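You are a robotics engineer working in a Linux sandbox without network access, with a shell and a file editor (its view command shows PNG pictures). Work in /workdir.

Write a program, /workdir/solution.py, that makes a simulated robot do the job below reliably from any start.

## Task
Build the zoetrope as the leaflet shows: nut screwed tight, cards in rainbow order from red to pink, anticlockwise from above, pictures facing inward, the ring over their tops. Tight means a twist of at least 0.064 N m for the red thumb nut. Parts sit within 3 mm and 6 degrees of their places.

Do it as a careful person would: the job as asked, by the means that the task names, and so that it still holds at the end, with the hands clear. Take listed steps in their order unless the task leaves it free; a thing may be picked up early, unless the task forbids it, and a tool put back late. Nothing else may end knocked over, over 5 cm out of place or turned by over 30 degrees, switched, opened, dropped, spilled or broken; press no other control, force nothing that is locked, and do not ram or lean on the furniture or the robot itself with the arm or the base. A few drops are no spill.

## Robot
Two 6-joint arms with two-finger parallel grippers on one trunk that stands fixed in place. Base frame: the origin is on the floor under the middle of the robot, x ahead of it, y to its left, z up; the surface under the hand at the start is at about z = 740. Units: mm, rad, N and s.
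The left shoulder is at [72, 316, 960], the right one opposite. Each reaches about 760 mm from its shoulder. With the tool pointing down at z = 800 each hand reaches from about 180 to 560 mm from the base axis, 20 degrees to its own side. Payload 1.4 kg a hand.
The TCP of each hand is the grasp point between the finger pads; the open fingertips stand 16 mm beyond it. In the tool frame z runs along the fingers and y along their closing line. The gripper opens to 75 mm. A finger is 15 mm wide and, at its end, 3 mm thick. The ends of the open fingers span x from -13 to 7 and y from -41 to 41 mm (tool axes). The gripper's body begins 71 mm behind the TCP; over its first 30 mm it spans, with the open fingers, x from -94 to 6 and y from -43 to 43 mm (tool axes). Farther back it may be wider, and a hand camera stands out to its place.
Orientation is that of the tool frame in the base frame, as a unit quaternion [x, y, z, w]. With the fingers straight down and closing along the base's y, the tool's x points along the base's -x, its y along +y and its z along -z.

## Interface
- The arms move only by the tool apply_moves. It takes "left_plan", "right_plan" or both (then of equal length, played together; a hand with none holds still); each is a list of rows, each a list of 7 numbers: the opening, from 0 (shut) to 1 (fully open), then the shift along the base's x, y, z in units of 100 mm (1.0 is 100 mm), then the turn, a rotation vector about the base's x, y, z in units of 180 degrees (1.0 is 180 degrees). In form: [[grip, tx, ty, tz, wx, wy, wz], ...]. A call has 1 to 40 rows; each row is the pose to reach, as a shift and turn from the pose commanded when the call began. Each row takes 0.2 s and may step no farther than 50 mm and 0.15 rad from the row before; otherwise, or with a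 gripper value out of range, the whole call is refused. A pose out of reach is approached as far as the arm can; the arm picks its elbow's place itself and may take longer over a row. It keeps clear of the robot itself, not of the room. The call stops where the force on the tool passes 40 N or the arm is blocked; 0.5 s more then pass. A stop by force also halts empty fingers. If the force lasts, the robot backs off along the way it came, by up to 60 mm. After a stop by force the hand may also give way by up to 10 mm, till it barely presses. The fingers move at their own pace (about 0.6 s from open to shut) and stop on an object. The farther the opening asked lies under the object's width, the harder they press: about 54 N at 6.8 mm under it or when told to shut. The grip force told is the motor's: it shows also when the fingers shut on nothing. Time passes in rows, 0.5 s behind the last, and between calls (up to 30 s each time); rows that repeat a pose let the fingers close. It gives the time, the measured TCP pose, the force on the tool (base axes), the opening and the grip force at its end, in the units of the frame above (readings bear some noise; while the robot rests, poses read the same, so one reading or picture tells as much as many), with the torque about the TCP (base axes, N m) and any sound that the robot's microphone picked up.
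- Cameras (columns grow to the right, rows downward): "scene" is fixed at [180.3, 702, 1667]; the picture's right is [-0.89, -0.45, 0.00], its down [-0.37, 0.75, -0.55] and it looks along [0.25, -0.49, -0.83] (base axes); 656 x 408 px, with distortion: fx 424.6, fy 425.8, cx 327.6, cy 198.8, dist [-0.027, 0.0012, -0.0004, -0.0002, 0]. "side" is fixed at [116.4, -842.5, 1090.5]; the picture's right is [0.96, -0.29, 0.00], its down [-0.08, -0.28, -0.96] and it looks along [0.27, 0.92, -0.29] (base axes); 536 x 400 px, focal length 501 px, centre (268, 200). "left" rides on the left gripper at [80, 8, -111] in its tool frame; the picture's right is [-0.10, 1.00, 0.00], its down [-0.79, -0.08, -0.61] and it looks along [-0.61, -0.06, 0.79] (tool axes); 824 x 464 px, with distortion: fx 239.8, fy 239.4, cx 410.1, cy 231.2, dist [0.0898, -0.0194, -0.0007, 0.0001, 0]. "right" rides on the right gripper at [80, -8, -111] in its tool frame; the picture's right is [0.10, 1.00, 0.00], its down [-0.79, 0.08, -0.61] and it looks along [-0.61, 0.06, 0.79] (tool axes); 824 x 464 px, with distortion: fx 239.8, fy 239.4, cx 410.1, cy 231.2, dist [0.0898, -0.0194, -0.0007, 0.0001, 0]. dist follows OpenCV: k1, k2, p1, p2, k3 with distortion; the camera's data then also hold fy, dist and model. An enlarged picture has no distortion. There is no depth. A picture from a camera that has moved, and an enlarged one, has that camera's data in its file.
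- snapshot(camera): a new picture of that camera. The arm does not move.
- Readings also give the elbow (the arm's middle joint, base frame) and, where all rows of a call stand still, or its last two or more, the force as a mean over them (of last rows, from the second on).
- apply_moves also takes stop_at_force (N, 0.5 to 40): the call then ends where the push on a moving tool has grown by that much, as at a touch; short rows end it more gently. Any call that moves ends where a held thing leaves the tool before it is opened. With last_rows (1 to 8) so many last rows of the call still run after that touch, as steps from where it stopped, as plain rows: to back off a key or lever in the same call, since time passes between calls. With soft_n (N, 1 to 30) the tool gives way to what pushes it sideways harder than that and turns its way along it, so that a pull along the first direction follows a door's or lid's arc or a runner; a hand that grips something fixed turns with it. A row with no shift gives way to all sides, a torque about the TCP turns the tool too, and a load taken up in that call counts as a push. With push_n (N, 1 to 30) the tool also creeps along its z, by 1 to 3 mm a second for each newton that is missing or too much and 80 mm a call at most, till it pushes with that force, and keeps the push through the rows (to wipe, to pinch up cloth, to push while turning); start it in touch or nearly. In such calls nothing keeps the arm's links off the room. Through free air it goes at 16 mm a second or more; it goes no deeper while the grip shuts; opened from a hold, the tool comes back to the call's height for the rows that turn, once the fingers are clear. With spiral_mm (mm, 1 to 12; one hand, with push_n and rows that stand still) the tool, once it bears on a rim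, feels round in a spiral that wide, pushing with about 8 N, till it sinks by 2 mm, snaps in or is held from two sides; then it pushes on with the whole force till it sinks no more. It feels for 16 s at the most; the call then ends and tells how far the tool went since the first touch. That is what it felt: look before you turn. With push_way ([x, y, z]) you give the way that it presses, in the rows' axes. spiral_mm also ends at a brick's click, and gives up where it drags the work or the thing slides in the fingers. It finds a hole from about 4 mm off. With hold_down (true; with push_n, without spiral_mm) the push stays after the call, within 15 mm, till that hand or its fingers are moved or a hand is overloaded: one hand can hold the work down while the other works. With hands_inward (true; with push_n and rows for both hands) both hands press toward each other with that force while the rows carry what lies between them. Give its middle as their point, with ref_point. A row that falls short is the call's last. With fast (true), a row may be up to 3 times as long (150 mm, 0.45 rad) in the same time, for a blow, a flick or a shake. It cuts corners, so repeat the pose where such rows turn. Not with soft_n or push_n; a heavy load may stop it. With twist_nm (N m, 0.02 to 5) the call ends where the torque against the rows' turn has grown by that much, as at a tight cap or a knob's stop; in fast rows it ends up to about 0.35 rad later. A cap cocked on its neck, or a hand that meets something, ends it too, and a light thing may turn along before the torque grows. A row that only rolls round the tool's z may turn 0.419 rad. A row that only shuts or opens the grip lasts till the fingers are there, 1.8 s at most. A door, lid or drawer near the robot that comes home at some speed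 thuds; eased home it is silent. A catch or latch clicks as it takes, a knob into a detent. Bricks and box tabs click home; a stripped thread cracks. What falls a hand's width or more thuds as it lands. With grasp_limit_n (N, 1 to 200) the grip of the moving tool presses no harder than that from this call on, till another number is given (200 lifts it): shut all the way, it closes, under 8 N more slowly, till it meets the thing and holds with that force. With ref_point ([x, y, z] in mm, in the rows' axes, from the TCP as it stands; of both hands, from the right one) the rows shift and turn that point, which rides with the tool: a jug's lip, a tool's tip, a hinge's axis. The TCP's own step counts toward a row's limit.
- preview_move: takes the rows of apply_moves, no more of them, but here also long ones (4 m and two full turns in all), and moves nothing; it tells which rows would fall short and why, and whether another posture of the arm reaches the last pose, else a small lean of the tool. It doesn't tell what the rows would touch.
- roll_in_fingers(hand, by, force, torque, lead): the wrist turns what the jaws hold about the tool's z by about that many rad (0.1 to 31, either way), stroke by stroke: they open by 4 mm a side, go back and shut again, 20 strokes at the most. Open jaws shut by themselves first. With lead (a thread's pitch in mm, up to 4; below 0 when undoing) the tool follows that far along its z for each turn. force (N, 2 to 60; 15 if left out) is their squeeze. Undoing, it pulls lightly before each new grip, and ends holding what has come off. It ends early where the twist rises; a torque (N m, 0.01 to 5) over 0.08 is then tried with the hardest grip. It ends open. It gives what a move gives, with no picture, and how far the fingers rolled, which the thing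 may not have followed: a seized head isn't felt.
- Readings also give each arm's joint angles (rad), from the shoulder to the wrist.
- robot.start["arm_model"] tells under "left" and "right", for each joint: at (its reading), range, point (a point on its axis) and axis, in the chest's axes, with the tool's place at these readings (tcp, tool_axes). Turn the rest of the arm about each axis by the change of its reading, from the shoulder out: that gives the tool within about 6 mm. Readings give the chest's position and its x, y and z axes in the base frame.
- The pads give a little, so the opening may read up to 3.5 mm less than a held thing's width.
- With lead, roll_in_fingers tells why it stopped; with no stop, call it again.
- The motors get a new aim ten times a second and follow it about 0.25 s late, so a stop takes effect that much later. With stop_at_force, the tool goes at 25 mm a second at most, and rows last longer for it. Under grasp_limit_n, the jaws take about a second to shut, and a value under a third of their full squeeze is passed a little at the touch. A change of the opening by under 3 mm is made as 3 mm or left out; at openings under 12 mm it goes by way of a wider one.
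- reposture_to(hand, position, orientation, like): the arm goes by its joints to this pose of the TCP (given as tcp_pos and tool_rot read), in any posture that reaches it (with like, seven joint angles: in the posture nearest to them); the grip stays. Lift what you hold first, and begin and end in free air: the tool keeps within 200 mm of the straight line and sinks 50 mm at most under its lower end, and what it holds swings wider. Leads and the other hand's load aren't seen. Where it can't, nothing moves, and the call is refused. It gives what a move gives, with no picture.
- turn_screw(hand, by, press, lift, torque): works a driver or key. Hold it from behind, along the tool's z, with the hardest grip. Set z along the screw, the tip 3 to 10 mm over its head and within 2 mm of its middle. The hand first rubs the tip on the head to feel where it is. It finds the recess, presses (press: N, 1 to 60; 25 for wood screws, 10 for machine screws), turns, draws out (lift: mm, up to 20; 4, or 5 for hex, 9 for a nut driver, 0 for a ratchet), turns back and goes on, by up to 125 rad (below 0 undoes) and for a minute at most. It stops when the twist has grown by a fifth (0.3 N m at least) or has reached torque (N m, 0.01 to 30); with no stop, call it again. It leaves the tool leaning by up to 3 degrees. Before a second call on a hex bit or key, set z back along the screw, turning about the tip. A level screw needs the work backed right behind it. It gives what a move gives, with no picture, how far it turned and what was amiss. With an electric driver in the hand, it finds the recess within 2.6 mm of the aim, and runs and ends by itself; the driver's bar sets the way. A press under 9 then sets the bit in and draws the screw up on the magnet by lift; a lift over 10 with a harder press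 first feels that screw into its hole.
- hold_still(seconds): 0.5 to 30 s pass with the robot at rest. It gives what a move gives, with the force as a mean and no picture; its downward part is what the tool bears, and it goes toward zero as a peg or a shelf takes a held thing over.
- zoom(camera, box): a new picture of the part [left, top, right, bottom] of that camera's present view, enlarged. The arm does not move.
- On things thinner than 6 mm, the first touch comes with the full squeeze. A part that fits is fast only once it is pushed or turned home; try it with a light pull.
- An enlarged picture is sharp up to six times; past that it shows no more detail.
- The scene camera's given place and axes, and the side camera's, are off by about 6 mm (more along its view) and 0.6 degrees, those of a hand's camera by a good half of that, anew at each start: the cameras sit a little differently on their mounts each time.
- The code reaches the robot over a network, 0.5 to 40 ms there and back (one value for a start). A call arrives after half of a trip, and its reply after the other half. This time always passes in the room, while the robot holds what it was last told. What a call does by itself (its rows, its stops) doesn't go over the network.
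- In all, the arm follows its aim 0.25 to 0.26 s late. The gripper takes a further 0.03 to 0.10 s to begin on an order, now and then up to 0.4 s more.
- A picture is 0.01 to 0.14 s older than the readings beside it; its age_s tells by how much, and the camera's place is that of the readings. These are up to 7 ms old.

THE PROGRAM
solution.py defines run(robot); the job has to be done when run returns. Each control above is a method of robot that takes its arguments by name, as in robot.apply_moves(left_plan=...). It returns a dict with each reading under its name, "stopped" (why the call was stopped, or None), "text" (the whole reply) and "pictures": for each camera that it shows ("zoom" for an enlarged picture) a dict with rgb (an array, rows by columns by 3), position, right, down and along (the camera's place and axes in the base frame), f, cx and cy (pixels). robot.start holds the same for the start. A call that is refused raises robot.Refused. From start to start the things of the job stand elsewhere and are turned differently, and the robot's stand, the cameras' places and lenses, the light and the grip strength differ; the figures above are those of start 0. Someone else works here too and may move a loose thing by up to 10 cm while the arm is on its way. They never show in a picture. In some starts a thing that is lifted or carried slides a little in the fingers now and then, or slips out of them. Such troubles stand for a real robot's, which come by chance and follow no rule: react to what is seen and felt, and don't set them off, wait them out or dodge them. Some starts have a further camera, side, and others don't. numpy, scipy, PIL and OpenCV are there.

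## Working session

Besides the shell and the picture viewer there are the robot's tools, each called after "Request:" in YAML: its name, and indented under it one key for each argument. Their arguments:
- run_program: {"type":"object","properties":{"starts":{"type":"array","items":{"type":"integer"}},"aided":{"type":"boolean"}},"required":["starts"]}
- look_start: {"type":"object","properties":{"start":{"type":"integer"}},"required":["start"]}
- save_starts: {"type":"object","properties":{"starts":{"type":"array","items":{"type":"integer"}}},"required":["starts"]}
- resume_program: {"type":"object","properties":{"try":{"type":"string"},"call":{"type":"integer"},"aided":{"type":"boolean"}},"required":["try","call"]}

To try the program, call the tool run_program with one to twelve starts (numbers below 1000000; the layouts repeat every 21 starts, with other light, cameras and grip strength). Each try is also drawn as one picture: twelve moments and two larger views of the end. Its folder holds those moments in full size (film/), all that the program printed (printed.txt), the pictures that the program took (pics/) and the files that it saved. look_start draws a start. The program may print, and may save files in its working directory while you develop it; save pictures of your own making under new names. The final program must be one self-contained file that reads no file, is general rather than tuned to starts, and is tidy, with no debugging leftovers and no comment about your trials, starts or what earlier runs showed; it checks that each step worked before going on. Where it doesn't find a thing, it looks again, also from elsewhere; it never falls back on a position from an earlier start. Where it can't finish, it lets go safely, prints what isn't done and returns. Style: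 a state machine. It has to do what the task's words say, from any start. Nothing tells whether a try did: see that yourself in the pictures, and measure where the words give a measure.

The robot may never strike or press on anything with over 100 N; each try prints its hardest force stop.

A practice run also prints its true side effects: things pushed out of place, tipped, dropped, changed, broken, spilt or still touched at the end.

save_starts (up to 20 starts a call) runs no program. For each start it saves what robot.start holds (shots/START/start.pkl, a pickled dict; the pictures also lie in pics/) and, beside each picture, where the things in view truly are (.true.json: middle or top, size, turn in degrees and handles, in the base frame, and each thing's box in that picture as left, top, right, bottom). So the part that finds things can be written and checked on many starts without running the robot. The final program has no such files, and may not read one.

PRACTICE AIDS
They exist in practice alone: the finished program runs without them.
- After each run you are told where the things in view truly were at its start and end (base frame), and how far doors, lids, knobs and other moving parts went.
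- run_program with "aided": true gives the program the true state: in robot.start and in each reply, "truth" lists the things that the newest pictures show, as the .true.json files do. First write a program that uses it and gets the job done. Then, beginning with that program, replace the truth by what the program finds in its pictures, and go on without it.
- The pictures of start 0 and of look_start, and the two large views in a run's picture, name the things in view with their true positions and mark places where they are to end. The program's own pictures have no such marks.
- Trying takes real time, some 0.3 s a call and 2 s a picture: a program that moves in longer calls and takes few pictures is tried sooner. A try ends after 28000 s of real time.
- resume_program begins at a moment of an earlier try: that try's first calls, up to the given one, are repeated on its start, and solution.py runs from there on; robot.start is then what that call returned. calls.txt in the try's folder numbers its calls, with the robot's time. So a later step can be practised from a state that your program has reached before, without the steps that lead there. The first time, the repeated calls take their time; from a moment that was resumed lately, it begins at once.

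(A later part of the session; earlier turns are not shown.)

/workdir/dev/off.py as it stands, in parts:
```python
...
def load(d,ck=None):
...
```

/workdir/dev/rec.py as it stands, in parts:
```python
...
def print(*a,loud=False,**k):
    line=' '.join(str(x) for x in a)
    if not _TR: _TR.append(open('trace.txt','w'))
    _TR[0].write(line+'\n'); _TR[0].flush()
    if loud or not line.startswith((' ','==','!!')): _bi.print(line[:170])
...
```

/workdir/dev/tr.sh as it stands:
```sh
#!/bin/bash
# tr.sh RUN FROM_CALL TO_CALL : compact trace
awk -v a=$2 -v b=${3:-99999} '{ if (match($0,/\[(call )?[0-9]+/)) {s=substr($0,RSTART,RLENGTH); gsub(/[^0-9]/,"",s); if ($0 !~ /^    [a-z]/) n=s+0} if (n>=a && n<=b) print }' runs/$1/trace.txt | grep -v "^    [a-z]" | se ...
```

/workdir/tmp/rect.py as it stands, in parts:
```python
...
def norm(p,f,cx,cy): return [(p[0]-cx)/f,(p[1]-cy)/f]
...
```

```bash
cd /workdir; sed -n 92,300p runs/041_start23/trace.txt | cut -c1-170
```

```text
== checkpoint 186 t=247 next: check_part (cpu 1)
   [187] fit look turntable step [-0.06 -0.56  2.21] [-0.07  0.07  0.  ] share 1.00 at [371.4   27.7  794.21]
   [187] fit slots share 1.00 at [371.4   27.72 794.09] yaw -30.4
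   [188] fit height_on_spindle collar step [-0.31  0.02 -0.74] [-0.  0.  0.] share 1.00 at [371.16  27.69 833.35]
  [188] take_in -> True lag [-0.29 -0.68 -1.82]
== checkpoint 188 t=247 next: start_nut (cpu 0)
 [188 t=247] pick(left nut tilt0 lean0)
   [192] fit look nut step [-0.18  1.28 -1.17] [0.09 0.01 0.  ] share 0.86 at [375.83 145.31 738.83]
   [197] fit look_at_load nut step [-1.35 -0.01  2.27] [ 0.1  -1.35 -0.  ] share 0.82 at [374.01 144.43 764.97]
 [198 t=265] hover(0.33, 118.0, [0 0])
   [199] fit look_at_load nut step [-0.01  0.04  0.13] [ 0.23 -0.97  0.  ] share 0.96 at [371.45  27.06 872.43]
   [200] fit look turntable step [ 0.07 -1.04  1.91] [ 0.01  0.19 -0.  ] share 1.00 at [370.84  26.85 793.91]
   [200] fit slots share 1.00 at [370.85  26.86 793.78] yaw -30.3
   [203] fit look_at_load nut step [ 0.11  0.01 -0.05] [ 0.19 -0.88 -0.  ] share 0.98 at [371.05  26.51 858.85]
   [204] fit look turntable step [0.53 1.13 1.67] [ 0.02  0.19 -0.  ] share 1.00 at [371.63  27.71 793.67]
   [204] fit slots share 1.00 at [371.65  27.71 793.53] yaw -30.2
   [207] fit look_at_load nut step [-0.31 -0.    0.33] [-0.21  0.88 -0.  ] share 0.89 at [371.89  27.14 860.18]
   [208] fit look turntable step [-0.35 -0.54  1.92] [-0.01  0.22 -0.  ] share 1.00 at [370.86  27.53 793.92]
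   [208] fit slots share 1.00 at [370.88  27.52 793.78] yaw -30.3
   [212] fit look_at_load nut step [ 0.03 -0.02 -0.12] [-0.09  0.61 -0.  ] share 0.91 at [371.64  27.5  859.68]
   [213] fit look turntable step [ 0.75 -1.29  1.97] [ 0.05  0.17 -0.  ] share 1.00 at [370.6   26.18 793.97]
   [213] fit slots share 1.00 at [370.63  26.18 793.86] yaw -30.4
   [216] fit look_at_load nut step [ 0.44 -0.02 -0.34] [-0.39 -2.03  0.  ] share 0.87 at [371.35  25.9  859.34]
   [217] fit look turntable step [0.14 0.01 1.95] [0.02 0.18 0.  ] share 1.00 at [370.58  26.28 793.95]
   [217] fit slots share 1.00 at [370.6   26.28 793.78] yaw -30.4
  [220] hover -> None lag [ 0.65 -0.52  0.62]
   [224] fit look_at_load nut step [ 0.08 -0.01 -0.07] [ 0.25  0.11 -0.  ] share 0.85 at [370.88  26.03 860.46]
   [225] fit look turntable step [3.09 3.61 2.05] [-0.11  0.1   0.  ] share 1.00 at [374.89  27.96 794.05]
   [225] fit slots share 1.00 at [374.91  27.95 793.87] yaw -30.2
  [225] thread_holds -> False lag [ 0.67  0.34 -0.38]
 [225 t=285] hover(0.33, 118.0, [0 0])
   [226] fit look_at_load nut step [ 0.   -0.   -0.05] [ 0.04  0.28 -0.  ] share 0.91 at [370.98  26.03 860.31]
   [227] fit look turntable step [0.06 0.05 2.07] [-0.12  0.14  0.  ] share 1.00 at [374.86  27.95 794.07]
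   [227] fit slots share 1.00 at [374.89  27.94 793.88] yaw -30.2
   [232] fit look_at_load nut step [-0.03  0.05  0.06] [ 0.2  -0.29  0.  ] share 0.93 at [374.59  27.66 859.56]
   [233] fit look turntable step [-2.75 -2.27  1.96] [ 0.04  0.19 -0.  ] share 1.00 at [371.22  27.36 793.96]
   [233] fit slots share 1.00 at [371.23  27.37 793.84] yaw -30.3
   [237] fit look_at_load nut step [ 0.15 -0.01 -0.12] [-0.07 -0.7   0.  ] share 0.93 at [371.36  27.26 859.86]
   [238] fit look turntable step [-0.23 -1.07  1.96] [0.04 0.22 0.  ] share 1.00 at [370.25  26.71 793.96]
   [238] fit slots share 1.00 at [370.26  26.7  793.85] yaw -30.4
   [241] fit look_at_load nut step [ 0.02 -0.02  0.  ] [-0.08 -0.25 -0.  ] share 0.84 at [370.46  26.58 859.7 ]
   [242] fit look turntable step [0.19 0.67 2.18] [ 0.    0.19 -0.  ] share 1.00 at [370.52  27.36 794.18]
   [242] fit slots share 1.00 at [370.52  27.37 794.06] yaw -30.3
  [242] hover -> None lag [ 0.33 -0.18 -0.35]
   [246] fit look_at_load nut step [-0.01 -0.04  0.02] [-0.05  0.33 -0.  ] share 0.89 at [370.25  27.14 861.35]
   [247] fit look turntable step [3.44 2.73 2.25] [-0.1   0.13  0.  ] share 1.00 at [374.6   28.13 794.25]
   [247] fit slots share 1.00 at [374.62  28.13 794.08] yaw -30.2
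  [247] thread_holds -> False lag [ 0.38  0.13 -0.95]
 [247 t=312] hover(0.33, 118.0, [1.2 0. ])
   [248] fit look_at_load nut step [ 0.03  0.   -0.07] [-0.    0.08 -0.  ] share 0.89 at [370.24  27.11 861.28]
   [249] fit look turntable step [0.03 0.07 2.23] [-0.09  0.11  0.  ] share 1.00 at [374.55  28.16 794.23]
   [249] fit slots share 1.00 at [374.57  28.16 794.06] yaw -30.2
   [254] fit look_at_load nut step [-0.11  0.06  0.09] [0.11 0.29 0.  ] share 0.91 at [375.23  28.51 859.26]
   [255] fit look turntable step [-1.96 -1.7   2.49] [-0.02  0.13 -0.  ] share 1.00 at [371.9   27.67 794.49]
   [255] fit slots share 1.00 at [371.91  27.68 794.37] yaw -30.2
   [257] fit look_at_load nut step [ 0.08 -0.01 -0.07] [ 0.03 -0.34  0.  ] share 0.96 at [373.31  27.77 860.43]
   [258] fit look turntable step [-0.07 -1.73  2.63] [0.   0.12 0.  ] share 1.00 at [370.79  26.3  794.63]
   [258] fit slots share 1.00 at [370.81  26.3  794.52] yaw -30.4
   [262] fit look_at_load nut step [0.01 0.01 0.01] [ 0.11 -0.09  0.  ] share 0.93 at [372.22  25.75 860.46]
   [263] fit look turntable step [-0.47 -0.08  1.79] [ 0.03  0.17 -0.  ] share 1.00 at [370.19  26.58 793.79]
   [263] fit slots share 1.00 at [370.2   26.58 793.68] yaw -30.5
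   [266] fit look_at_load nut step [ 0.04 -0.03 -0.02] [-0.15 -0.25 -0.  ] share 0.91 at [371.5   26.93 859.5 ]
   [267] fit look turntable step [0.61 1.56 2.51] [-0.03  0.14 -0.  ] share 1.00 at [371.28  27.76 794.51]
   [267] fit slots share 1.00 at [371.3   27.75 794.38] yaw -30.2
  [270] hover -> None lag [-0.19 -1.16 -0.8 ]
   [274] fit look_at_load nut step [-0.68  0.01  1.61] [ 0.16 -2.89  0.  ] share 0.89 at [370.3   27.32 859.14]
   [275] fit look turntable step [-1.73 -2.23  8.68] [-0.32  0.37 -0.  ] share 0.95 at [368.47  26.78 800.68]
   [275] fit slots share 1.00 at [368.43  26.73 800.53] yaw -31.1
  [275] thread_holds -> True lag [-3.11 -1.18 -5.56]
== checkpoint 276 t=343 next: tighten_nut (cpu 4)
!! TROUBLE at call 279
tighten_nut: the nut is not between the fingers
== checkpoint 281 t=352 next: reach_nut (cpu 0)
   [284] fit look turntable step [-2.66 -0.72  1.99] [-0.07  0.09 -0.  ] share 1.00 at [364.9   27.33 793.99]
   [284] fit slots share 1.00 at [364.93  27.33 793.88] yaw -31.0
   [285] fit height_on_spindle nut step [-1.04  0.61  0.35] [-0.   -0.01 -0.  ] share 0.84 at [364.05  27.84 853.23]
  [285] nut_height -> 111.35 lag [-0.13 -0.45  0.31]
== checkpoint 286 t=360 next: tighten_nut (cpu 0)
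  [291] stroke -> 0.0 lag [ 0.97 -0.39  0.63]
   [292] fit look turntable step [2.35 0.74 1.33] [-0.14  0.18  0.  ] share 1.00 at [367.19  26.84 793.33]
   [292] fit slots share 1.00 at [367.21  26.82 793.11] yaw -30.9
   [293] fit height_on_spindle nut step [ 0.26  0.58 -0.97] [-0.01  0.    0.  ] share 0.86 at [367.75  27.43 851.49]
  [293] nut_height -> 110.38 lag [ 0.97 -0.39  0.63]
  [298] stroke -> 0.0 lag [-0.66  0.29  0.23]
   [299] fit look turntable step [0.72 1.65 1.56] [-0.15  0.13  0.  ] share 1.00 at [368.42  27.85 793.56]
   [299] fit slots share 1.00 at [368.44  27.84 793.38] yaw -30.8
   [300] fit height_on_spindle nut step [ 0.24  0.34 -0.9 ] [-0.  0. -0.] share 0.86 at [368.89  28.2  850.87]
  [300] nut_height -> 109.49 lag [-0.66  0.29  0.23]
  [305] stroke -> 0.0 lag [-1.24 -0.93 -1.02]
   [306] fit look turntable step [0.64 0.38 1.88] [-0.07  0.12  0.  ] share 1.00 at [369.    27.82 793.88]
   [306] fit slots share 1.00 at [369.03  27.81 793.68] yaw -30.8
   [307] fit height_on_spindle nut step [ 0.55  0.57 -0.11] [0.   0.01 0.  ] share 0.94 at [369.72  28.36 851.06]
  [307] nut_height -> 109.38 lag [-1.24 -0.93 -1.02]
  [312] stroke -> 0.0 lag [-1.77 -0.07 -0.9 ]
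   [313] fit look turntable step [ 0.05 -0.19  1.64] [-0.11  0.09  0.  ] share 1.00 at [368.85  27.64 793.64]
   [313] fit slots share 1.00 at [368.86  27.63 793.42] yaw -30.9
   [314] fit height_on_spindle nut step [ 0.45  0.58 -0.66] [-0.01  0.01  0.  ] share 0.92 at [369.49  28.24 850.14]
  [314] nut_height -> 108.72 lag [-1.77 -0.07 -0.9 ]
  [319] stroke -> 0.0 lag [-0.86 -0.15 -0.19]
   [320] fit look turntable step [0.29 0.21 1.68] [-0.11  0.19  0.  ] share 1.00 at [369.05  27.65 793.68]
   [320] fit slots share 1.00 at [369.08  27.65 793.47] yaw -30.9
   [321] fit height_on_spindle nut step [ 0.29  0.53 -0.78] [-0.01 -0.    0.  ] share 0.89 at [369.59  28.16 849.41]
  [321] nut_height -> 107.94 lag [-0.86 -0.15 -0.19]
  [326] stroke -> 0.0 lag [-1.57 -0.79 -0.39]
   [327] fit look turntable step [0.42 0.03 1.54] [-0.12  0.15  0.  ] share 1.00 at [369.26  27.47 793.54]
   [327] fit slots share 1.00 at [369.27  27.47 793.34] yaw -31.0
   [328] fit height_on_spindle nut step [ 0.58  0.58 -0.23] [-0.    0.01 -0.  ] share 0.88 at [370.06  28.03 849.05]
  [328] nut_height -> 107.71 lag [-1.57 -0.79 -0.39]
  [333] stroke -> 0.0 lag [-0.9   0.33  1.82]
   [334] fit look turntable step [0.22 0.42 1.28] [-0.1   0.16  0.  ] share 1.00 at [369.49  27.75 793.28]
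   [334] fit slots share 1.00 at [369.51  27.75 793.09] yaw -30.9
   [335] fit height_on_spindle nut step [ 0.27  0.44 -0.96] [-0.01  0.01  0.  ] share 0.81 at [369.98  28.17 847.83]
  [335] nut_height -> 106.74 lag [-0.9   0.33  1.82]
  [340] stroke -> 0.0 lag [-0.56 -0.33  1.4 ]
   [341] fit look turntable step [ 0.32 -0.16  1.14] [-0.12  0.2   0.  ] share 1.00 at [369.51  27.47 793.14]
   [341] fit slots share 1.00 at [369.53  27.47 792.95] yaw -30.9
   [342] fit height_on_spindle nut step [ 0.6   0.58 -0.15] [-0.01  0.02 -0.  ] share 0.86 at [370.35  28.02 847.54]
  [342] nut_height -> 106.59 lag [-0.56 -0.33  1.4 ]
  [347] stroke -> 0.0 lag [-1.16 -0.13  0.21]
   [348] fit look turntable step [0.72 0.3  1.44] [-0.12  0.17  0.  ] share 1.00 at [370.09  27.37 793.44]
   [348] fit slots share 1.00 at [370.11  27.35 793.21] yaw -30.9
   [349] fit height_on_spindle nut step [ 0.28  0.33 -1.09] [0.   0.01 0.  ] share 0.88 at [370.6   27.69 846.72]
  [349] nut_height -> 105.5 lag [-1.16 -0.13  0.21]
   [call 353] STOPPED stopped in row 22 (left hand): the torque grew by the amount asked; the commanded pose is now the measured one
  [354] stroke -> 1.35 lag [ 0.09  0.09 -0.  ]
   [355] fit look turntable step [-2.21 -0.97  1.35] [-0.1   0.06  0.  ] share 1.00 at [367.5   27.63 793.35]
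   [355] fit slots share 1.00 at [367.54  27.63 793.27] yaw -31.3
   [356] fit height_on_spindle nut step [-0.52 -0.16 -1.46] [ 0.   -0.03 -0.  ] share 0.84 at [367.16  27.39 845.31]
  [356] nut_height -> 104.05 lag [ 0.09  0.09 -0.  ]
   [call 360] STOPPED stopped in row 4 (left hand): the torque grew by the amount asked; the commanded pose is now the measured one
  [361] stroke -> 3.37 lag [ 0.2   0.11 -0.3 ]
   [362] fit look turntable step [ 1.02 -2.99  1.53] [0.04 0.19 0.  ] share 1.00 at [366.74  24.62 793.53]
   [362] fit slots share 1.00 at [366.75  24.63 793.41] yaw -35.1
   [363] fit height_on_spindle nut step [-0.16  0.04 -0.01] [0.02 0.01 0.  ] share 0.80 at [366.85  24.54 845.45]
  [363] nut_height -> 104.04 lag [ 0.2   0.11 -0.3 ]
  [368] stroke -> 0.0 lag [ 0.43 -0.44  1.61]
   [370] fit look turntable step [ 0.56 -1.32  2.41] [0.05 0.16 0.  ] share 1.00 at [366.2   23.34 794.41]
   [370] fit slots share 1.00 at [366.21  23.36 794.29] yaw -47.8
== checkpoint 370 t=508 next: take_card (cpu 3)
== checkpoint 370 t=508 next: haul_rack (cpu 0)
 [370 t=508] haul(left orange card tilt0 lean4, pose)
   [373] fit look rack step [ 1.48 -1.16  1.3 ] [-0.04  0.06  0.26] share 1.00 at [573.6  393.77 741.3 ]
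   [374] fit standing_card orange step [-0.99 -0.15  0.14] [-2.07 -0.03 -0.02] share 0.97
   [376] fit look rack step [ 1.31 -0.08  1.45] [-0.02  0.01 -0.09] share 1.00 at [573.59 395.08 741.45]
   [377] fit standing_card orange step [-1.58 -0.18 -1.03] [-2.09 -0.09  0.05] share 0.98
   [387] fit look rack step [ 2.37 -2.03  1.34] [ 0.02  0.12 -0.32] share 0.87 at [543.32 392.6  741.34]
== checkpoint 387 t=532 next: take_card (cpu 1)
 [387 t=532] pick(left blue card tilt0 lean0)
   [390] fit look rack step [-0.01  0.83  0.43] [0.07 0.01 0.16] share 1.00 at [292.7  366.15 740.43]
   [391] fit standing_card blue step [-0.43  0.15  0.91] [-1.92 -0.06  0.06] share 0.98
   [393] fit look rack step [-1.28 -0.15  0.42] [-0.01 -0.02 -0.1 ] share 1.00 at [292.99 364.9  740.42]
   [394] fit standing_card blue step [-0.17  0.06  0.62] [-1.87 -0.03  0.06] share 0.80
== checkpoint 401 t=553 next: insert_card (cpu 1)
   [404] fit look_at_load blue step [ 0.66 -0.12  0.52] [ 0.19 -0.07  0.01] share 0.86
   [405] fit look turntable step [0.08 2.64 2.02] [-0.27  0.1  -0.  ] share 1.00 at [368.02  25.21 794.02]
   [405] fit slots share 1.00 at [368.09  25.22 793.93] yaw -47.6
 [406 t=567] aim_card(blue card, 0)
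   [408] fit look_at_load blue step [-0.17 -0.05  0.25] [0.14 0.09 0.02] share 0.97
   [409] fit look turntable step [1.03 1.51 2.25] [-0.27  0.04 -0.  ] share 1.00 at [369.61  25.5  794.25]
   [409] fit slots share 1.00 at [369.66  25.48 794.08] yaw -47.5
  [409] card_corners -> [-19.59  -0.8    4.3   25.98  -0.8   10.58] lag [-15.25   0.43  -0.36]
   [411] fit look_at_load blue step [-0.07 -0.05  0.09] [0.07 0.05 0.  ] share 1.00
   [412] fit look turntable step [-0.09  0.18  1.93] [-0.26  0.09 -0.  ] share 1.00 at [369.51  25.57 793.93]
   [412] fit slots share 1.00 at [369.56  25.52 793.72] yaw -47.5
  [412] card_corners -> [-20.9    0.18   4.39  24.67   0.24  10.65] lag [-15.14   0.39   0.09]
  [412] card_corners -> [-20.9    0.18   4.39  24.67   0.24  10.65] lag [-15.14   0.39   0.09]
   [415] fit look turntable step [-1.6  -1.47  1.06] [-0.27 -0.4  -0.  ] share 1.00 at [367.14  25.71 793.06]
   [415] fit slots share 0.98 at [367.2   25.69 792.64] yaw -43.9
  [415] card_corners -> [-23.3   -1.36  -3.    22.4   -6.61  -3.34] lag [-9.37 -4.32  4.5 ]
  [415] enter_slot -> False lag [-9.37 -4.32  4.5 ]
   [418] fit look_at_load blue step [ 0.18 -0.1  -0.11] [ 0.24 -0.78  0.01] share 0.92
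   [419] fit look turntable step [0.37 1.24 2.33] [-0.27  0.06 -0.  ] share 0.97 at [368.48  25.58 794.33]
   [419] fit slots share 1.00 at [368.56  25.58 794.19] yaw -44.0
 [420 t=580] aim_card(blue card, 0)
   [422] fit look_at_load blue step [-0.03 -0.05  0.03] [0.15 0.09 0.01] share 1.00
   [423] fit look turntable step [0.87 0.76 2.  ] [-0.25  0.09  0.  ] share 1.00 at [369.46  25.49 794.  ]
   [423] fit slots share 1.00 at [369.51  25.46 793.82] yaw -44.0
  [423] card_corners -> [-19.7   -1.15   3.4   25.81  -1.    10.13] lag [-15.56  -0.41   0.02]
   [425] fit look_at_load blue step [-0.1  -0.04  0.11] [0.17 0.08 0.01] share 1.00
   [426] fit look turntable step [-0.02 -1.17  1.86] [-0.23  0.06 -0.  ] share 1.00 at [368.45  24.6  793.86]
   [426] fit slots share 1.00 at [368.49  24.58 793.73] yaw -44.2
  [426] card_corners -> [-22.24   0.29   3.97  23.35   0.5   10.11] lag [-15.51  -0.41   0.21]
   [428] fit look_at_load blue step [ 0.03 -0.04 -0.03] [0.13 0.04 0.01] share 1.00
   [429] fit look turntable step [-0.01 -0.57  1.94] [-0.26  0.11 -0.  ] share 1.00 at [367.88  24.16 793.94]
   [429] fit slots share 1.00 at [367.92  24.15 793.8 ] yaw -44.3
  [429] card_corners -> [-21.8    0.55   3.34  23.78   0.51   9.5 ] lag [-15.    -0.39   0.1 ]
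   [431] fit look_at_load blue step [-0.03 -0.04  0.04] [0.11 0.   0.01] share 1.00
   [432] fit look turntable step [0.09 0.08 2.13] [-0.27  0.08  0.  ] share 1.00 at [367.8   24.12 794.13]
   [432] fit slots share 1.00 at [367.86  24.07 793.93] yaw -44.2
  [432] card_corners -> [-21.3    0.86   3.7   24.27   0.92   9.92] lag [-13.89  -0.96   0.33]
   [434] fit look_at_load blue step [ 0.16 -0.05 -0.2 ] [ 0.13 -0.17  0.01] share 1.00
   [435] fit look turntable step [0.59 0.97 2.3 ] [-0.26  0.04 -0.  ] share 1.00 at [368.71  24.28 794.3 ]
   [435] fit slots share 1.00 at [368.75  24.27 794.15] yaw -44.2
  [435] card_corners -> [-19.34  -2.13   2.08  26.18  -2.12   8.71] lag [-14.68  -0.14  -0.7 ]
   [437] fit look_at_load blue step [-0.14 -0.04  0.17] [0.12 0.13 0.01] share 1.00
   [438] fit look turntable step [-0.19 -0.1   2.42] [-0.21  0.03 -0.  ] share 1.00 at [368.34  24.24 794.42]
   [438] fit slots share 1.00 at [368.39  24.23 794.28] yaw -44.2
  [438] card_corners -> [-19.84   0.94   3.69  25.7    0.88  10.17] lag [-15.02  -1.2   -0.5 ]
  [438] card_corners -> [-19.84   0.94   3.69  25.7    0.88  10.17] lag [-15.02  -1.2   -0.5 ]
   [441] fit look turntable step [-0.38  0.12  1.59] [-0.15  0.14  0.  ] share 0.91 at [368.05  24.54 793.59]
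   [441] fit slots share 1.00 at [368.11  24.52 793.47] yaw -44.3
  [441] card_corners -> [-15.2  -14.13  -8.64  30.76 -16.05  -8.16] lag [-14.94  -0.55   0.68]
  [441] enter_slot -> False lag [-14.94  -0.55   0.68]
   [444] fit look_at_load blue step [ 0.14 -0.08 -0.16] [ 0.16 -0.14  0.01] share 0.95
   [445] fit look turntable step [-0.45  0.73  2.36] [-0.27  0.13 -0.  ] share 1.00 at [368.06  25.46 794.36]
   [445] fit slots share 1.00 at [368.13  25.45 794.21] yaw -44.1
 [446 t=598] aim_card(blue card, 0.6)
   [448] fit look_at_load blue step [-0.13 -0.04  0.16] [0.1  0.12 0.01] share 1.00
   [449] fit look turntable step [1.02 0.37 1.58] [-0.25  0.11 -0.  ] share 1.00 at [368.78  25.01 793.58]
```

```bash
cd /workdir; python3 dev/calls.py 041_start23 366 445 | cut -c1-220; cat dev/calls.py
```

```text
366 l 1 t504.1 cmd [0. 0. 0.] [0. 0. 0.] pos [379.1, 18.0, 869.4] q [34.9 32.8 88.2 55.9 88.2 98.2] o 27.2 F [-0.3, 0.9, 0.5] 
367 l 6 t505.9 cmd [-0.3 -0.3 -4.5] [  0.8  -1.7 -29.9] pos [379.3, 17.2, 866.9] q [35.2 37.8 80.4 58.8 88.1 70.1] o 26.8 F [-3.4, 3.0, 1.8] 
368 l 1 t506.6 cmd [0. 0. 0.] [0. 0. 0.] pos [379.0, 17.4, 866.7] q [35.2 37.7 80.5 58.6 88.1 69. ] o 37.8 F [-0.2, 0.6, 1.3] 
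369 l 5 t508.1 cmd [ 0.7 -0.4 29.9] [-0.1  0.1  1.3] pos [378.9, 17.5, 892.7] q [35.3 36.5 76.3 64.2 88.4 69.7] o 37.8 F [0.3, -0.4, -1.4] 
371 l 25 t515.3 cmd [204.2 345.7  14.7] [  10.6   -8.  -119.5] pos [598.8, 364.0, 910.1] q [ -2.6  61.6  28.   79.4  88.5 -87.7] o 37.8 F [4.3, 0.0, -0.7] 
372 l 7 t517.2 cmd [-14.9  -0.8 -45.8] [ 0.1  3.8 -0. ] pos [567.6, 362.0, 862.4] q [ -2.5  59.   43.   74.8  88.7 -87.7] o 30.6 F [6.5, 0.3, 1.0] 
375 l 3 t518.5 cmd [15.2  1.6  3.3] [ 0.1 -4.   0.1] pos [583.4, 363.5, 866.4] q [ -2.6  58.4  43.6  70.7  88.7 -87.7] o 30.6 F [-0.7, -0.1, -0.1] 
378 l 1 t519.4 cmd [-0.5  0.7 -1.7] [-0.   0.1  0.1] pos [583.1, 364.5, 864.9] q [ -2.7  58.4  44.   70.4  88.7 -87.7] o 24.9 F [8.6, 0.9, 0.7] 
379 l 6 t521.1 cmd [  2.5  -0.1 -36.2] [-0.   0.1  0.1] pos [585.5, 364.3, 830.0] q [ -2.6  59.8  49.3  63.8  88.7 -87.7] o 21.9 F [1.9, -1.0, 0.1] 
380 l 1 t521.9 cmd [ 0.1  0.1 -1.3] [-0.  -0.   0.1] pos [585.3, 364.0, 828.7] q [ -2.6  59.8  49.5  63.5  88.7 -87.7] o 21.9 F [1.0, -0.5, 0.6] 
381 l 1 t522.6 cmd [-1.7  0.4 -0.1] [-0.  -0.   0.1] pos [583.5, 364.5, 826.6] q [ -2.7  59.5  50.6  63.   88.7 -87.7] o 21.9 F [9.4, 0.0, -0.9] 
382 l 1 t524.9 cmd [0. 0. 0.] [0. 0. 0.] pos [583.2, 364.8, 826.2] q [ -2.8  59.1  51.4  62.3  88.4 -87.7] o 2.5 F [7.5, 0.8, 0.8] 
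383 l 1 t525.7 cmd [0. 0. 0.] [0. 0. 0.] pos [583.5, 364.3, 827.7] q [ -2.7  59.2  50.8  62.8  88.4 -87.7] o 2.1 F [-5.0, -0.7, -0.4] 
384 l 15 t529.2 cmd [-28.7  -3.7   1.1] [-0.3  7.9 -0.4] pos [559.4, 361.1, 828.8] q [ -2.4  60.7  47.3  71.6  88.6 -87.9] o 2.1 F [-7.8, 0.1, -0.7] 
385 l 1 t530.6 cmd [0. 0. 0.] [0. 0. 0.] pos [559.7, 360.8, 829.8] q [ -2.4  60.8  47.   71.9  88.6 -87.9] o 21.1 F [1.9, 0.2, 0.6] 
386 l 7 t532.5 cmd [-10.   -1.1  35.5] [-0.1  2.8 -0.3] pos [547.4, 360.4, 863.5] q [ -2.4  60.8  39.4  82.5  88.5 -87.9] o 21.1 F [-10.2, -1.1, -0.8] 
388 l 35 t541.1 cmd [-266.8  114.4   17.1] [   5.2   -0.2 -177.2] pos [278.9, 473.6, 880.8] q [-47.6   6.9 120.7  47.2  86.2  49.6] o 21.1 F [2.3, 1.1, 0.0] 
389 l 4 t542.5 cmd [ -0.1   0.1 -19.1] [-0.  0. -0.] pos [278.6, 474.4, 862.1] q [-47.7   8.4 123.6  42.3  86.3  49.8] o 29.1 F [0.2, -0.6, 1.2] 
392 l 2 t543.6 cmd [11.8  0.5  1.9] [-0.2  3.7  0.1] pos [290.2, 475.4, 863.8] q [-45.   12.1 118.5  46.2  88.6  52.2] o 29.1 F [-3.1, -2.3, 0.1] 
395 l 1 t545.1 cmd [ 1.  -1.5  0. ] [0.  0.3 0.2] pos [291.5, 474.3, 863.8] q [-44.5  12.  118.5  46.2  89.   53. ] o 21.1 F [-0.3, 1.1, 0.7] 
396 l 6 t546.9 cmd [ -0.5  -0.3 -36.1] [-0.1  0.1 -0.1] pos [290.5, 472.9, 828.5] q [-44.5  15.9 122.8  38.2  89.   53.1] o 21.1 F [0.9, -0.9, 2.1] 
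397 l 1 t547.7 cmd [ 0.5  1.1 -0.8] [-0.   0.  -0.2] pos [291.1, 474.2, 827.1] q [-44.5  16.5 122.5  38.1  89.   53.1] o 21.1 F [-1.7, -2.6, 0.0] 
398 l 1 t548.4 cmd [2.3 0.1 0.6] [ 0.  -0.1 -0.2] pos [293.7, 474.8, 827.4] q [-44.3  16.9 121.9  38.3  88.9  52.9] o 21.1 F [-1.4, -0.3, 0.0] 
399 l 1 t550.0 cmd [0. 0. 0.] [0. 0. 0.] pos [293.3, 474.6, 827.4] q [-44.2  16.8 121.9  38.3  89.1  53. ] o 2.7 F [-1.0, 0.2, -0.2] 
400 l 1 t550.7 cmd [0. 0. 0.] [0. 0. 0.] pos [293.3, 474.6, 827.4] q [-44.2  16.8 121.9  38.3  89.1  53. ] o 2.7 F [-0.2, -0.5, -0.5] 
401 l 9 t553.1 cmd [ 0.3 -0.4 25.4] [-0.  -0.2  0.2] pos [293.9, 474.1, 852.4] q [-44.1  13.7 119.3  44.   89.1  53.1] o 2.7 F [0.4, -0.2, -1.9] 
402 l 40 t561.7 cmd [  28.9 -340.4   95.3] [  2.   10.3 147. ] pos [322.8, 134.2, 948.0] q [ 35.2  11.7  98.   71.9  80.8 -80.2] o 2.7 F [3.3, -1.6, 1.2] 
403 l 10 t564.3 cmd [-17.7 -44.5 -31.8] [ -1.9  -1.6 -21.2] pos [304.6, 89.7, 916.5] q [ 43.6  13.2 103.3  65.1  80.7 -93.3] o 2.7 F [0.3, 0.1, 1.1] 
406 l 9 t566.9 cmd [ 35.3 -15.4  -8.1] [-3.  -2.3  0.5] pos [340.2, 74.8, 907.3] q [ 41.1  18.2  98.9  61.3  80.2 -95.2] o 2.7 F [-4.1, 1.8, -0.5] 
407 l 2 t567.9 cmd [-0.3 -0.6 -7.5] [-0.2 -0.1 -0.1] pos [339.7, 74.3, 900.4] q [ 41.2  18.2 100.6  59.1  80.  -95.2] o 2.7 F [1.8, -2.7, 0.3] 
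410 l 1 t568.9 cmd [ 1.4  0.2 -0.8] [-0.1  0.1 -0. ] pos [341.2, 74.5, 900.1] q [ 41.   18.4 100.4  59.   80.  -95.2] o 2.7 F [-1.9, 0.0, 0.0] 
413 l 6 t570.8 cmd [-0.  -0.1 -7.9] [0. 0. 0.] pos [341.8, 74.0, 892.8] q [ 41.   18.8 101.6  57.3  80.  -95.3] o 2.7 F [-0.2, 1.2, 1.0] 
414 l 14 t574.2 cmd [-20.7  -4.1  -9.9] [ 8.  -3.  -2.1] pos [326.3, 65.8, 887.1] q [ 47.6  19.6 102.7  56.8  88.2 -91.4] o 2.9 F [1.8, -1.8, 9.7] 
416 l 7 t576.3 cmd [ 0.1  0.2 24.1] [-0. -0. -0.] pos [321.7, 69.8, 905.0] q [ 47.6  18.6  99.8  62.4  88.  -91.4] o 2.7 F [1.1, -0.6, -1.4] 
417 l 5 t577.9 cmd [-20.3  20.2   6.2] [-5.9  5.1  5.7] pos [300.7, 90.0, 911.9] q [ 43.9  11.9 105.8  62.2  80.3 -89.6] o 2.7 F [2.1, -1.2, 0.3] 
420 l 9 t580.5 cmd [ 35.8 -18.1  -3.6] [-1.6 -2.2  0.8] pos [335.7, 71.4, 909.3] q [ 42.1  17.8  99.1  60.6  80.2 -90.5] o 2.7 F [-1.5, 1.6, -0.7] 
421 l 2 t581.5 cmd [ 0.8  0.4 -9.5] [ 0.2 -0.2 -0.2] pos [336.5, 72.3, 899.4] q [ 41.9  18.3 100.7  58.5  80.2 -90.6] o 2.7 F [0.5, 0.0, 0.3] 
424 l 1 t582.5 cmd [ 0.9 -0.6  0. ] [ 0.3 -0.3 -0.2] pos [337.4, 71.7, 899.6] q [ 42.1  18.3 100.6  58.3  80.7 -90.5] o 2.7 F [-1.7, 1.8, -0.1] 
427 l 1 t583.5 cmd [-1.  -0.8 -0.4] [-0.1  0.3 -0.3] pos [336.9, 70.9, 899.1] q [ 42.2  18.4 100.7  58.2  80.7 -90.8] o 2.7 F [-1.7, -0.4, 0.6] 
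430 l 1 t584.4 cmd [-0.9 -0.3  0.2] [-0.2  0.3  0. ] pos [337.1, 70.0, 899.5] q [ 42.3  18.7 100.1  58.7  80.6 -90.7] o 2.7 F [3.7, -2.3, 1.0] 
433 l 1 t585.4 cmd [-1.2  0.5 -0.1] [-0.3 -0.  -0. ] pos [335.1, 71.3, 898.3] q [ 42.1  18.5 100.6  58.6  80.2 -90.8] o 2.7 F [1.3, -2.7, 0.0] 
436 l 1 t586.5 cmd [ 1.6 -0.5  1.5] [-0.1 -0.5  0.1] pos [336.4, 69.7, 900.0] q [ 42.3  18.3 100.6  58.2  80.5 -90.7] o 2.7 F [4.6, -1.8, 0.2] 
439 l 5 t588.2 cmd [-0.  -0.1 -7.2] [0. 0. 0.] pos [335.9, 70.5, 894.0] q [ 42.3  18.4 101.8  56.7  80.4 -90.7] o 2.7 F [3.0, -1.4, 0.3] 
440 l 14 t591.6 cmd [-20.3  -4.9 -10.7] [ 8.3 -2.5 -2.4] pos [316.1, 65.5, 883.3] q [ 48.7  20.5 102.3  58.   87.7 -86.8] o 2.7 F [0.0, 0.6, 0.9] 
442 l 7 t593.7 cmd [ 0.1  0.2 24.1] [-0. -0. -0.] pos [315.9, 65.5, 906.1] q [ 48.7  19.   98.9  62.8  87.7 -86.8] o 2.7 F [0.7, -0.4, -2.2] 
443 l 5 t595.3 cmd [-13.5  21.5   8. ] [-5.   5.2  2.1] pos [303.4, 86.6, 914.7] q [ 44.4  13.5 103.4  64.   81.1 -89.3] o 2.7 F [1.8, -2.0, 0.1] 
import pickle,numpy as np,sys
np.set_printoptions(precision=1,suppress=True,linewidth=200)
st,log=pickle.load(open('runs/%s/calls.pkl'%sys.argv[1],'rb'))
off=int(sys.argv[4]) if len(sys.argv)>4 else 0
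for i in range(int(sys.argv[2])-1-off,min(len(log),int(sys.argv[3])-off)):
    n,kw,r=log[i]
    if n=='apply_moves':
        a='left' if 'left_plan' in kw else 'right'; p=np.array(kw[a+'_plan'])
        print(i+1+off,a[0],len(p),'t%.1f'%r['t'],'cmd',p[-1,1:4]*100,p[-1,4:]*180,'pos',r[a+'_tcp_pos'],'q',(np.array(r[a+'_joint angles'])[[0,1,3,4,5,6]]*57.3),'o',r[a+'_opening'],'F',r[a+'_wrist_force'],(r['stopped'] or '')[:60])
```

```bash
cd /workdir; cat > tmp/lag.py <<'E'
import pickle,numpy as np,sys,glob,cv2
np.set_printoptions(precision=1,suppress=True,linewidth=200)
def qm(q):
    x,y,z,w=np.array(q)/np.linalg.norm(q); s=np.array([[0,-z,y],[z,0,-x],[-y,x,0]]); return np.eye(3)+2*w*s+2*s@s
for run in sys.argv[1:]:
    st,log=pickle.load(open('runs/%s/calls.pkl'%run,'rb'))
    cmd={a:[np.array(st[a+'_tcp_pos'],float),qm(st[a+'_tool_rot'])] for a in('left','right')}
    out=[];clean={'left':True,'right':True}
    for i,(n,kw,r) in enumerate(log):
        if n!='apply_moves' or not isinstance(r,dict): continue
        a='left' if 'left_plan' in kw else 'right'; p=np.array(kw[a+'_plan'])
        cmd[a]=[cmd[a][0]+p[-1,1:4]*100,cv2.Rodrigues(p[-1,4:]*np.pi)[0]@cmd[a][1]]
        if r['stopped']:
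            cmd[a]=[np.array(r[a+'_tcp_pos'],float),qm(r[a+'_tool_rot'])]; clean[a]=False; print('  stop',i+1,a,r['stopped'][:50]); continue
        if len(p)>=3 and np.allclose(p[-1],p[-3]):
            lag=np.array(r[a+'_tcp_pos'])-cmd[a][0]; ang=cv2.Rodrigues(qm(r[a+'_tool_rot'])@cmd[a][1].T)[0].ravel()*57.3
            out.append((np.linalg.norm(lag),i+1,a,lag,ang,r[a+'_opening'],clean[a],np.array(r[a+'_joint angles'])[3]*57.3))
    v=np.array([o[0] for o in out]); print(run,len(v),'pct',np.percentile(v,[50,75,90,97,100]))
    for o in out:
        if o[0]>3.5: print('   ',o[1],o[2],o[3],o[4],'o',o[5],'clean' if o[6] else 'after stop','elbow %.0f'%o[7])
E
python3 tmp/lag.py 041_start23 041_start25 041_start32 041_start38 2>&1 | cut -c1-130 | head -150
```

```text
  stop 353 left stopped in row 22 (left hand): the torque grew by 
  stop 360 left stopped in row 4 (left hand): the torque grew by t
041_start23 97 pct [ 1.4  2.2  2.5  3.  15.4]
    371 left [15.3  0.8  0.4] [-0.1 -3.8  0. ] o 37.8 after stop elbow 28
    1168 left [-0.1 -3.9 -0.7] [ 0.3 -0.2  0. ] o 16.7 after stop elbow 87
  stop 309 left stopped in row 21 (left hand): the torque grew by 
  stop 316 left stopped in row 4 (left hand): the torque grew by t
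041_start25 81 pct [1.7 2.4 3.1 3.4 3.7]
    121 right [-2.6 -1.9 -1.7] [-0.6  0.6 -0.2] o 30.0 clean elbow 75
    201 left [ 0.9 -0.3  3.4] [-0.1 -0.3  0.2] o 53.8 clean elbow 49
  stop 341 left stopped in row 26 (left hand): the torque grew by 
  stop 348 left stopped in row 4 (left hand): the torque grew by t
041_start32 117 pct [1.4 2.1 2.5 3.8 7.9]
    55 left [ 2.3 -1.1 -3.2] [-0.2 -0.4  0. ] o 7.4 clean elbow 58
    127 left [-4.4  1.7 -6.3] [ 0.9  1.3 -0.3] o 31.4 clean elbow 82
    129 left [-3.8  2.2 -2.9] [ 0.6  1.  -0.1] o 31.4 clean elbow 90
    146 left [-3.2  0.1 -2.9] [ 0.4  1.1 -0.3] o 30.4 clean elbow 102
    780 right [ 1.3 -2.5 -2.3] [-0.4 -0.1  0. ] o 21.1 clean elbow 86
  stop 270 left stopped in row 22 (left hand): the torque grew by 
  stop 277 left stopped in row 4 (left hand): the torque grew by t
041_start38 84 pct [1.3 1.8 2.4 3.3 5. ]
    106 right [-2.6 -1.5 -1.8] [-0.8  0.6 -0.1] o 30.4 clean elbow 63
    107 right [-1.9 -2.3 -4. ] [-0.8  0.6 -0.3] o 30.4 clean elbow 56
    110 right [-3.1 -1.3 -3.2] [-0.8  0.5  0.2] o 30.4 clean elbow 63
```

```bash
cd /workdir; dev/tr.sh 041_start32 700 790 | head -80; cat tmp/v.py; python3 tmp/v.py 041_start32 729,739 2 800
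```

```text
 [703] look turntable [-0.83 1.16 2.57] [-0.06 0. -0.] 0.82 at [464.7 151.28 794.57]
 [703] slots 0.25 at [464.46 150.76 794.76] yaw -20.8
 [703] slots 0.50 at [464.23 151.93 795.04] yaw -4.6
 [704] standing_card orange [0.11 0.41 -1.36] [-1.37 0.11 0.58] 0.89
 [704] take_in -> True lag [1.08 -0.5 -2.15]
== checkpoint 704 t=926 next: return_rack (cpu 0)
 [704 t=926] push(left, rack, [690.95 270.62 740.], 0.52)
 [708] look rack [-2.25 -5.15 -2.17] [0.44 0.17 0.38] 1.00 at [574.38 303.99 737.83]
 [713] look rack [14.53 0.69 -1.52] [0.52 0.09 0.11] 0.98 at [688.21 303.57 738.48]
== checkpoint 713 t=944 next: fit_ring (cpu 1)
 [713 t=944] pick(right ring tilt30 lean0)
 [718] look ring [5.15 1.19 1.4] [-0.36 0.16 0.] 0.93 at [516.26 -323.68 741.4]
 [726] look_at_load ring [-5.71 0.07 1.35] [0.53 0.28 0.] 0.95 at [509.35 -322.96 766.]
 [727 t=972] hover(0.14, 144.9, [0. 0.])
 [728] look_at_load ring [0.07 0.05 0.04] [0.04 -0.07 0.] 0.92 at [463.5 149.66 897.73]
 [729] look nut [0. 0. 0.] [0. 0. 0.] 0.00 at [464.88 150.73 844.5]
!! TROUBLE at call 729
fit_ring: the nut is not where it was
 [730 t=972] find_again(nut)
 [735] look nut [0.43 -0.59 0.7] [0.04 0.08 -0.] 0.87 at [465.14 150.05 845.2]
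== checkpoint 735 t=984 next: fit_ring (cpu 0)
 [737 t=994] hover(0.13, 144.9, [0. 0.])
 [738] look_at_load ring [0.29 -0.04 0.13] [0.13 -0.02 0.] 0.94 at [465.75 148.57 895.83]
 [739] look nut [0. 0. 0.] [0. 0. 0.] 0.00 at [465.01 150.16 844.5]
!! TROUBLE at call 739
fit_ring: the nut is not where it was
 [740 t=995] find_again(nut)
 [744] look nut [0.3 0.26 0.48] [0.05 0.05 0.] 0.93 at [465.36 150.33 844.98]
 [744 t=1005] find_again(nut)
 [747] look nut [0.32 0.34 0.57] [-0. 0.08 0.] 0.90 at [465.7 150.68 845.07]
== checkpoint 747 t=1006 next: fit_ring (cpu 0)
 [749 t=1016] hover(0.13, 144.9, [0. 0.])
 [750] look_at_load ring [0.23 0.11 0.08] [0.12 -0.04 0.] 0.92 at [465.12 150.04 896.09]
 [751] look nut [0. 0. 0.] [0. 0. 0.] 0.00 at [465.56 150.72 844.5]
!! TROUBLE at call 751
fit_ring: the nut is not where it was
 [752 t=1017] find_again(nut)
 [756] look nut [0.34 -0.82 0.41] [0.06 0.04 -0.] 0.94 at [465.67 149.84 844.91]
== checkpoint 756 t=1027 next: fit_ring (cpu 0)
 [758 t=1037] hover(0.13, 144.9, [0. 0.])
 [759] look_at_load ring [0.1 -0.06 0.17] [0.09 -0.01 0.] 0.96 at [465.47 148.19 896.87]
 [760] look nut [0. 0. 0.] [0. 0. 0.] 0.00 at [465.63 149.96 844.5]
!! TROUBLE at call 760
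fit_ring: the nut is not where it was
 [761 t=1038] find_again(nut)
 [765] look nut [-0.12 0.11 0.41] [-0.01 0.07 0.] 0.96 at [465.54 150.1 844.91]
== checkpoint 765 t=1048 next: fit_ring (cpu 0)
 [767 t=1059] hover(0.13, 144.9, [0. 0.])
 [768] look_at_load ring [0.15 0.12 0.03] [0.12 -0.01 0.] 0.92 at [464.36 148.49 896.45]
 [769] look nut [0. 0. 0.] [0. 0. 0.] 0.00 at [465.41 150.13 844.5]
!! TROUBLE at call 769
fit_ring: the nut is not where it was
 [770 t=1060] find_again(nut)
 [774] look nut [0.03 -0.39 0.68] [0.03 0.08 0.] 0.88 at [465.34 149.75 845.18]
== checkpoint 774 t=1070 next: fit_ring (cpu 0)
 [776 t=1080] hover(0.13, 144.9, [0. 0.])
 [777] look_at_load ring [-0.01 -0.03 0.12] [0.08 -0.03 0.] 0.91 at [463.89 148.83 897.64]
 [778] look nut [0. 0. 0.] [0. 0. 0.] 0.00 at [465.21 149.84 844.5]
!! TROUBLE at call 778
fit_ring: the nut is not where it was
 [779 t=1081] find_again(nut)
 [783] look nut [0.16 -0.13 0.47] [0.01 0.09 0.] 0.96 at [465.33 149.67 844.97]
== checkpoint 783 t=1091 next: fit_ring (cpu 0)
 [785 t=1101] hover(0.13, 144.9, [0. 0.])
 [786] look_at_load ring [0.05 -0.02 0.12] [0.05 -0.01 0.] 0.94 at [465.1 147.66 897.38]
 [787] look nut [0. 0. 0.] [0. 0. 0.] 0.00 at [465.18 149.72 844.5]
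!! TROUBLE at call 787
fit_ring: the nut is not where it was
 [788 t=1102] find_again(nut)
import sys; sys.path.insert(0,'/workdir/dev')
from off import *
d=sys.argv[1]; arms,pics,log=load('runs/'+d)
ns=[int(x) for x in sys.argv[2].split(',')]
ims=[]
for n in ns:
    import off; im=np.clip((pics[n].image if n in pics else cv2.imread(off.FILES[n])[...,::-1])*1.3,0,255).astype(np.uint8).copy(); cv2.putText(im,str(n),(5,25),0,0.9,(255,255,0),2); ims.append(im)
tile(ims,int(sys.argv[3]),size=(int(sys.argv[4]),int(sys.argv[4])))
```

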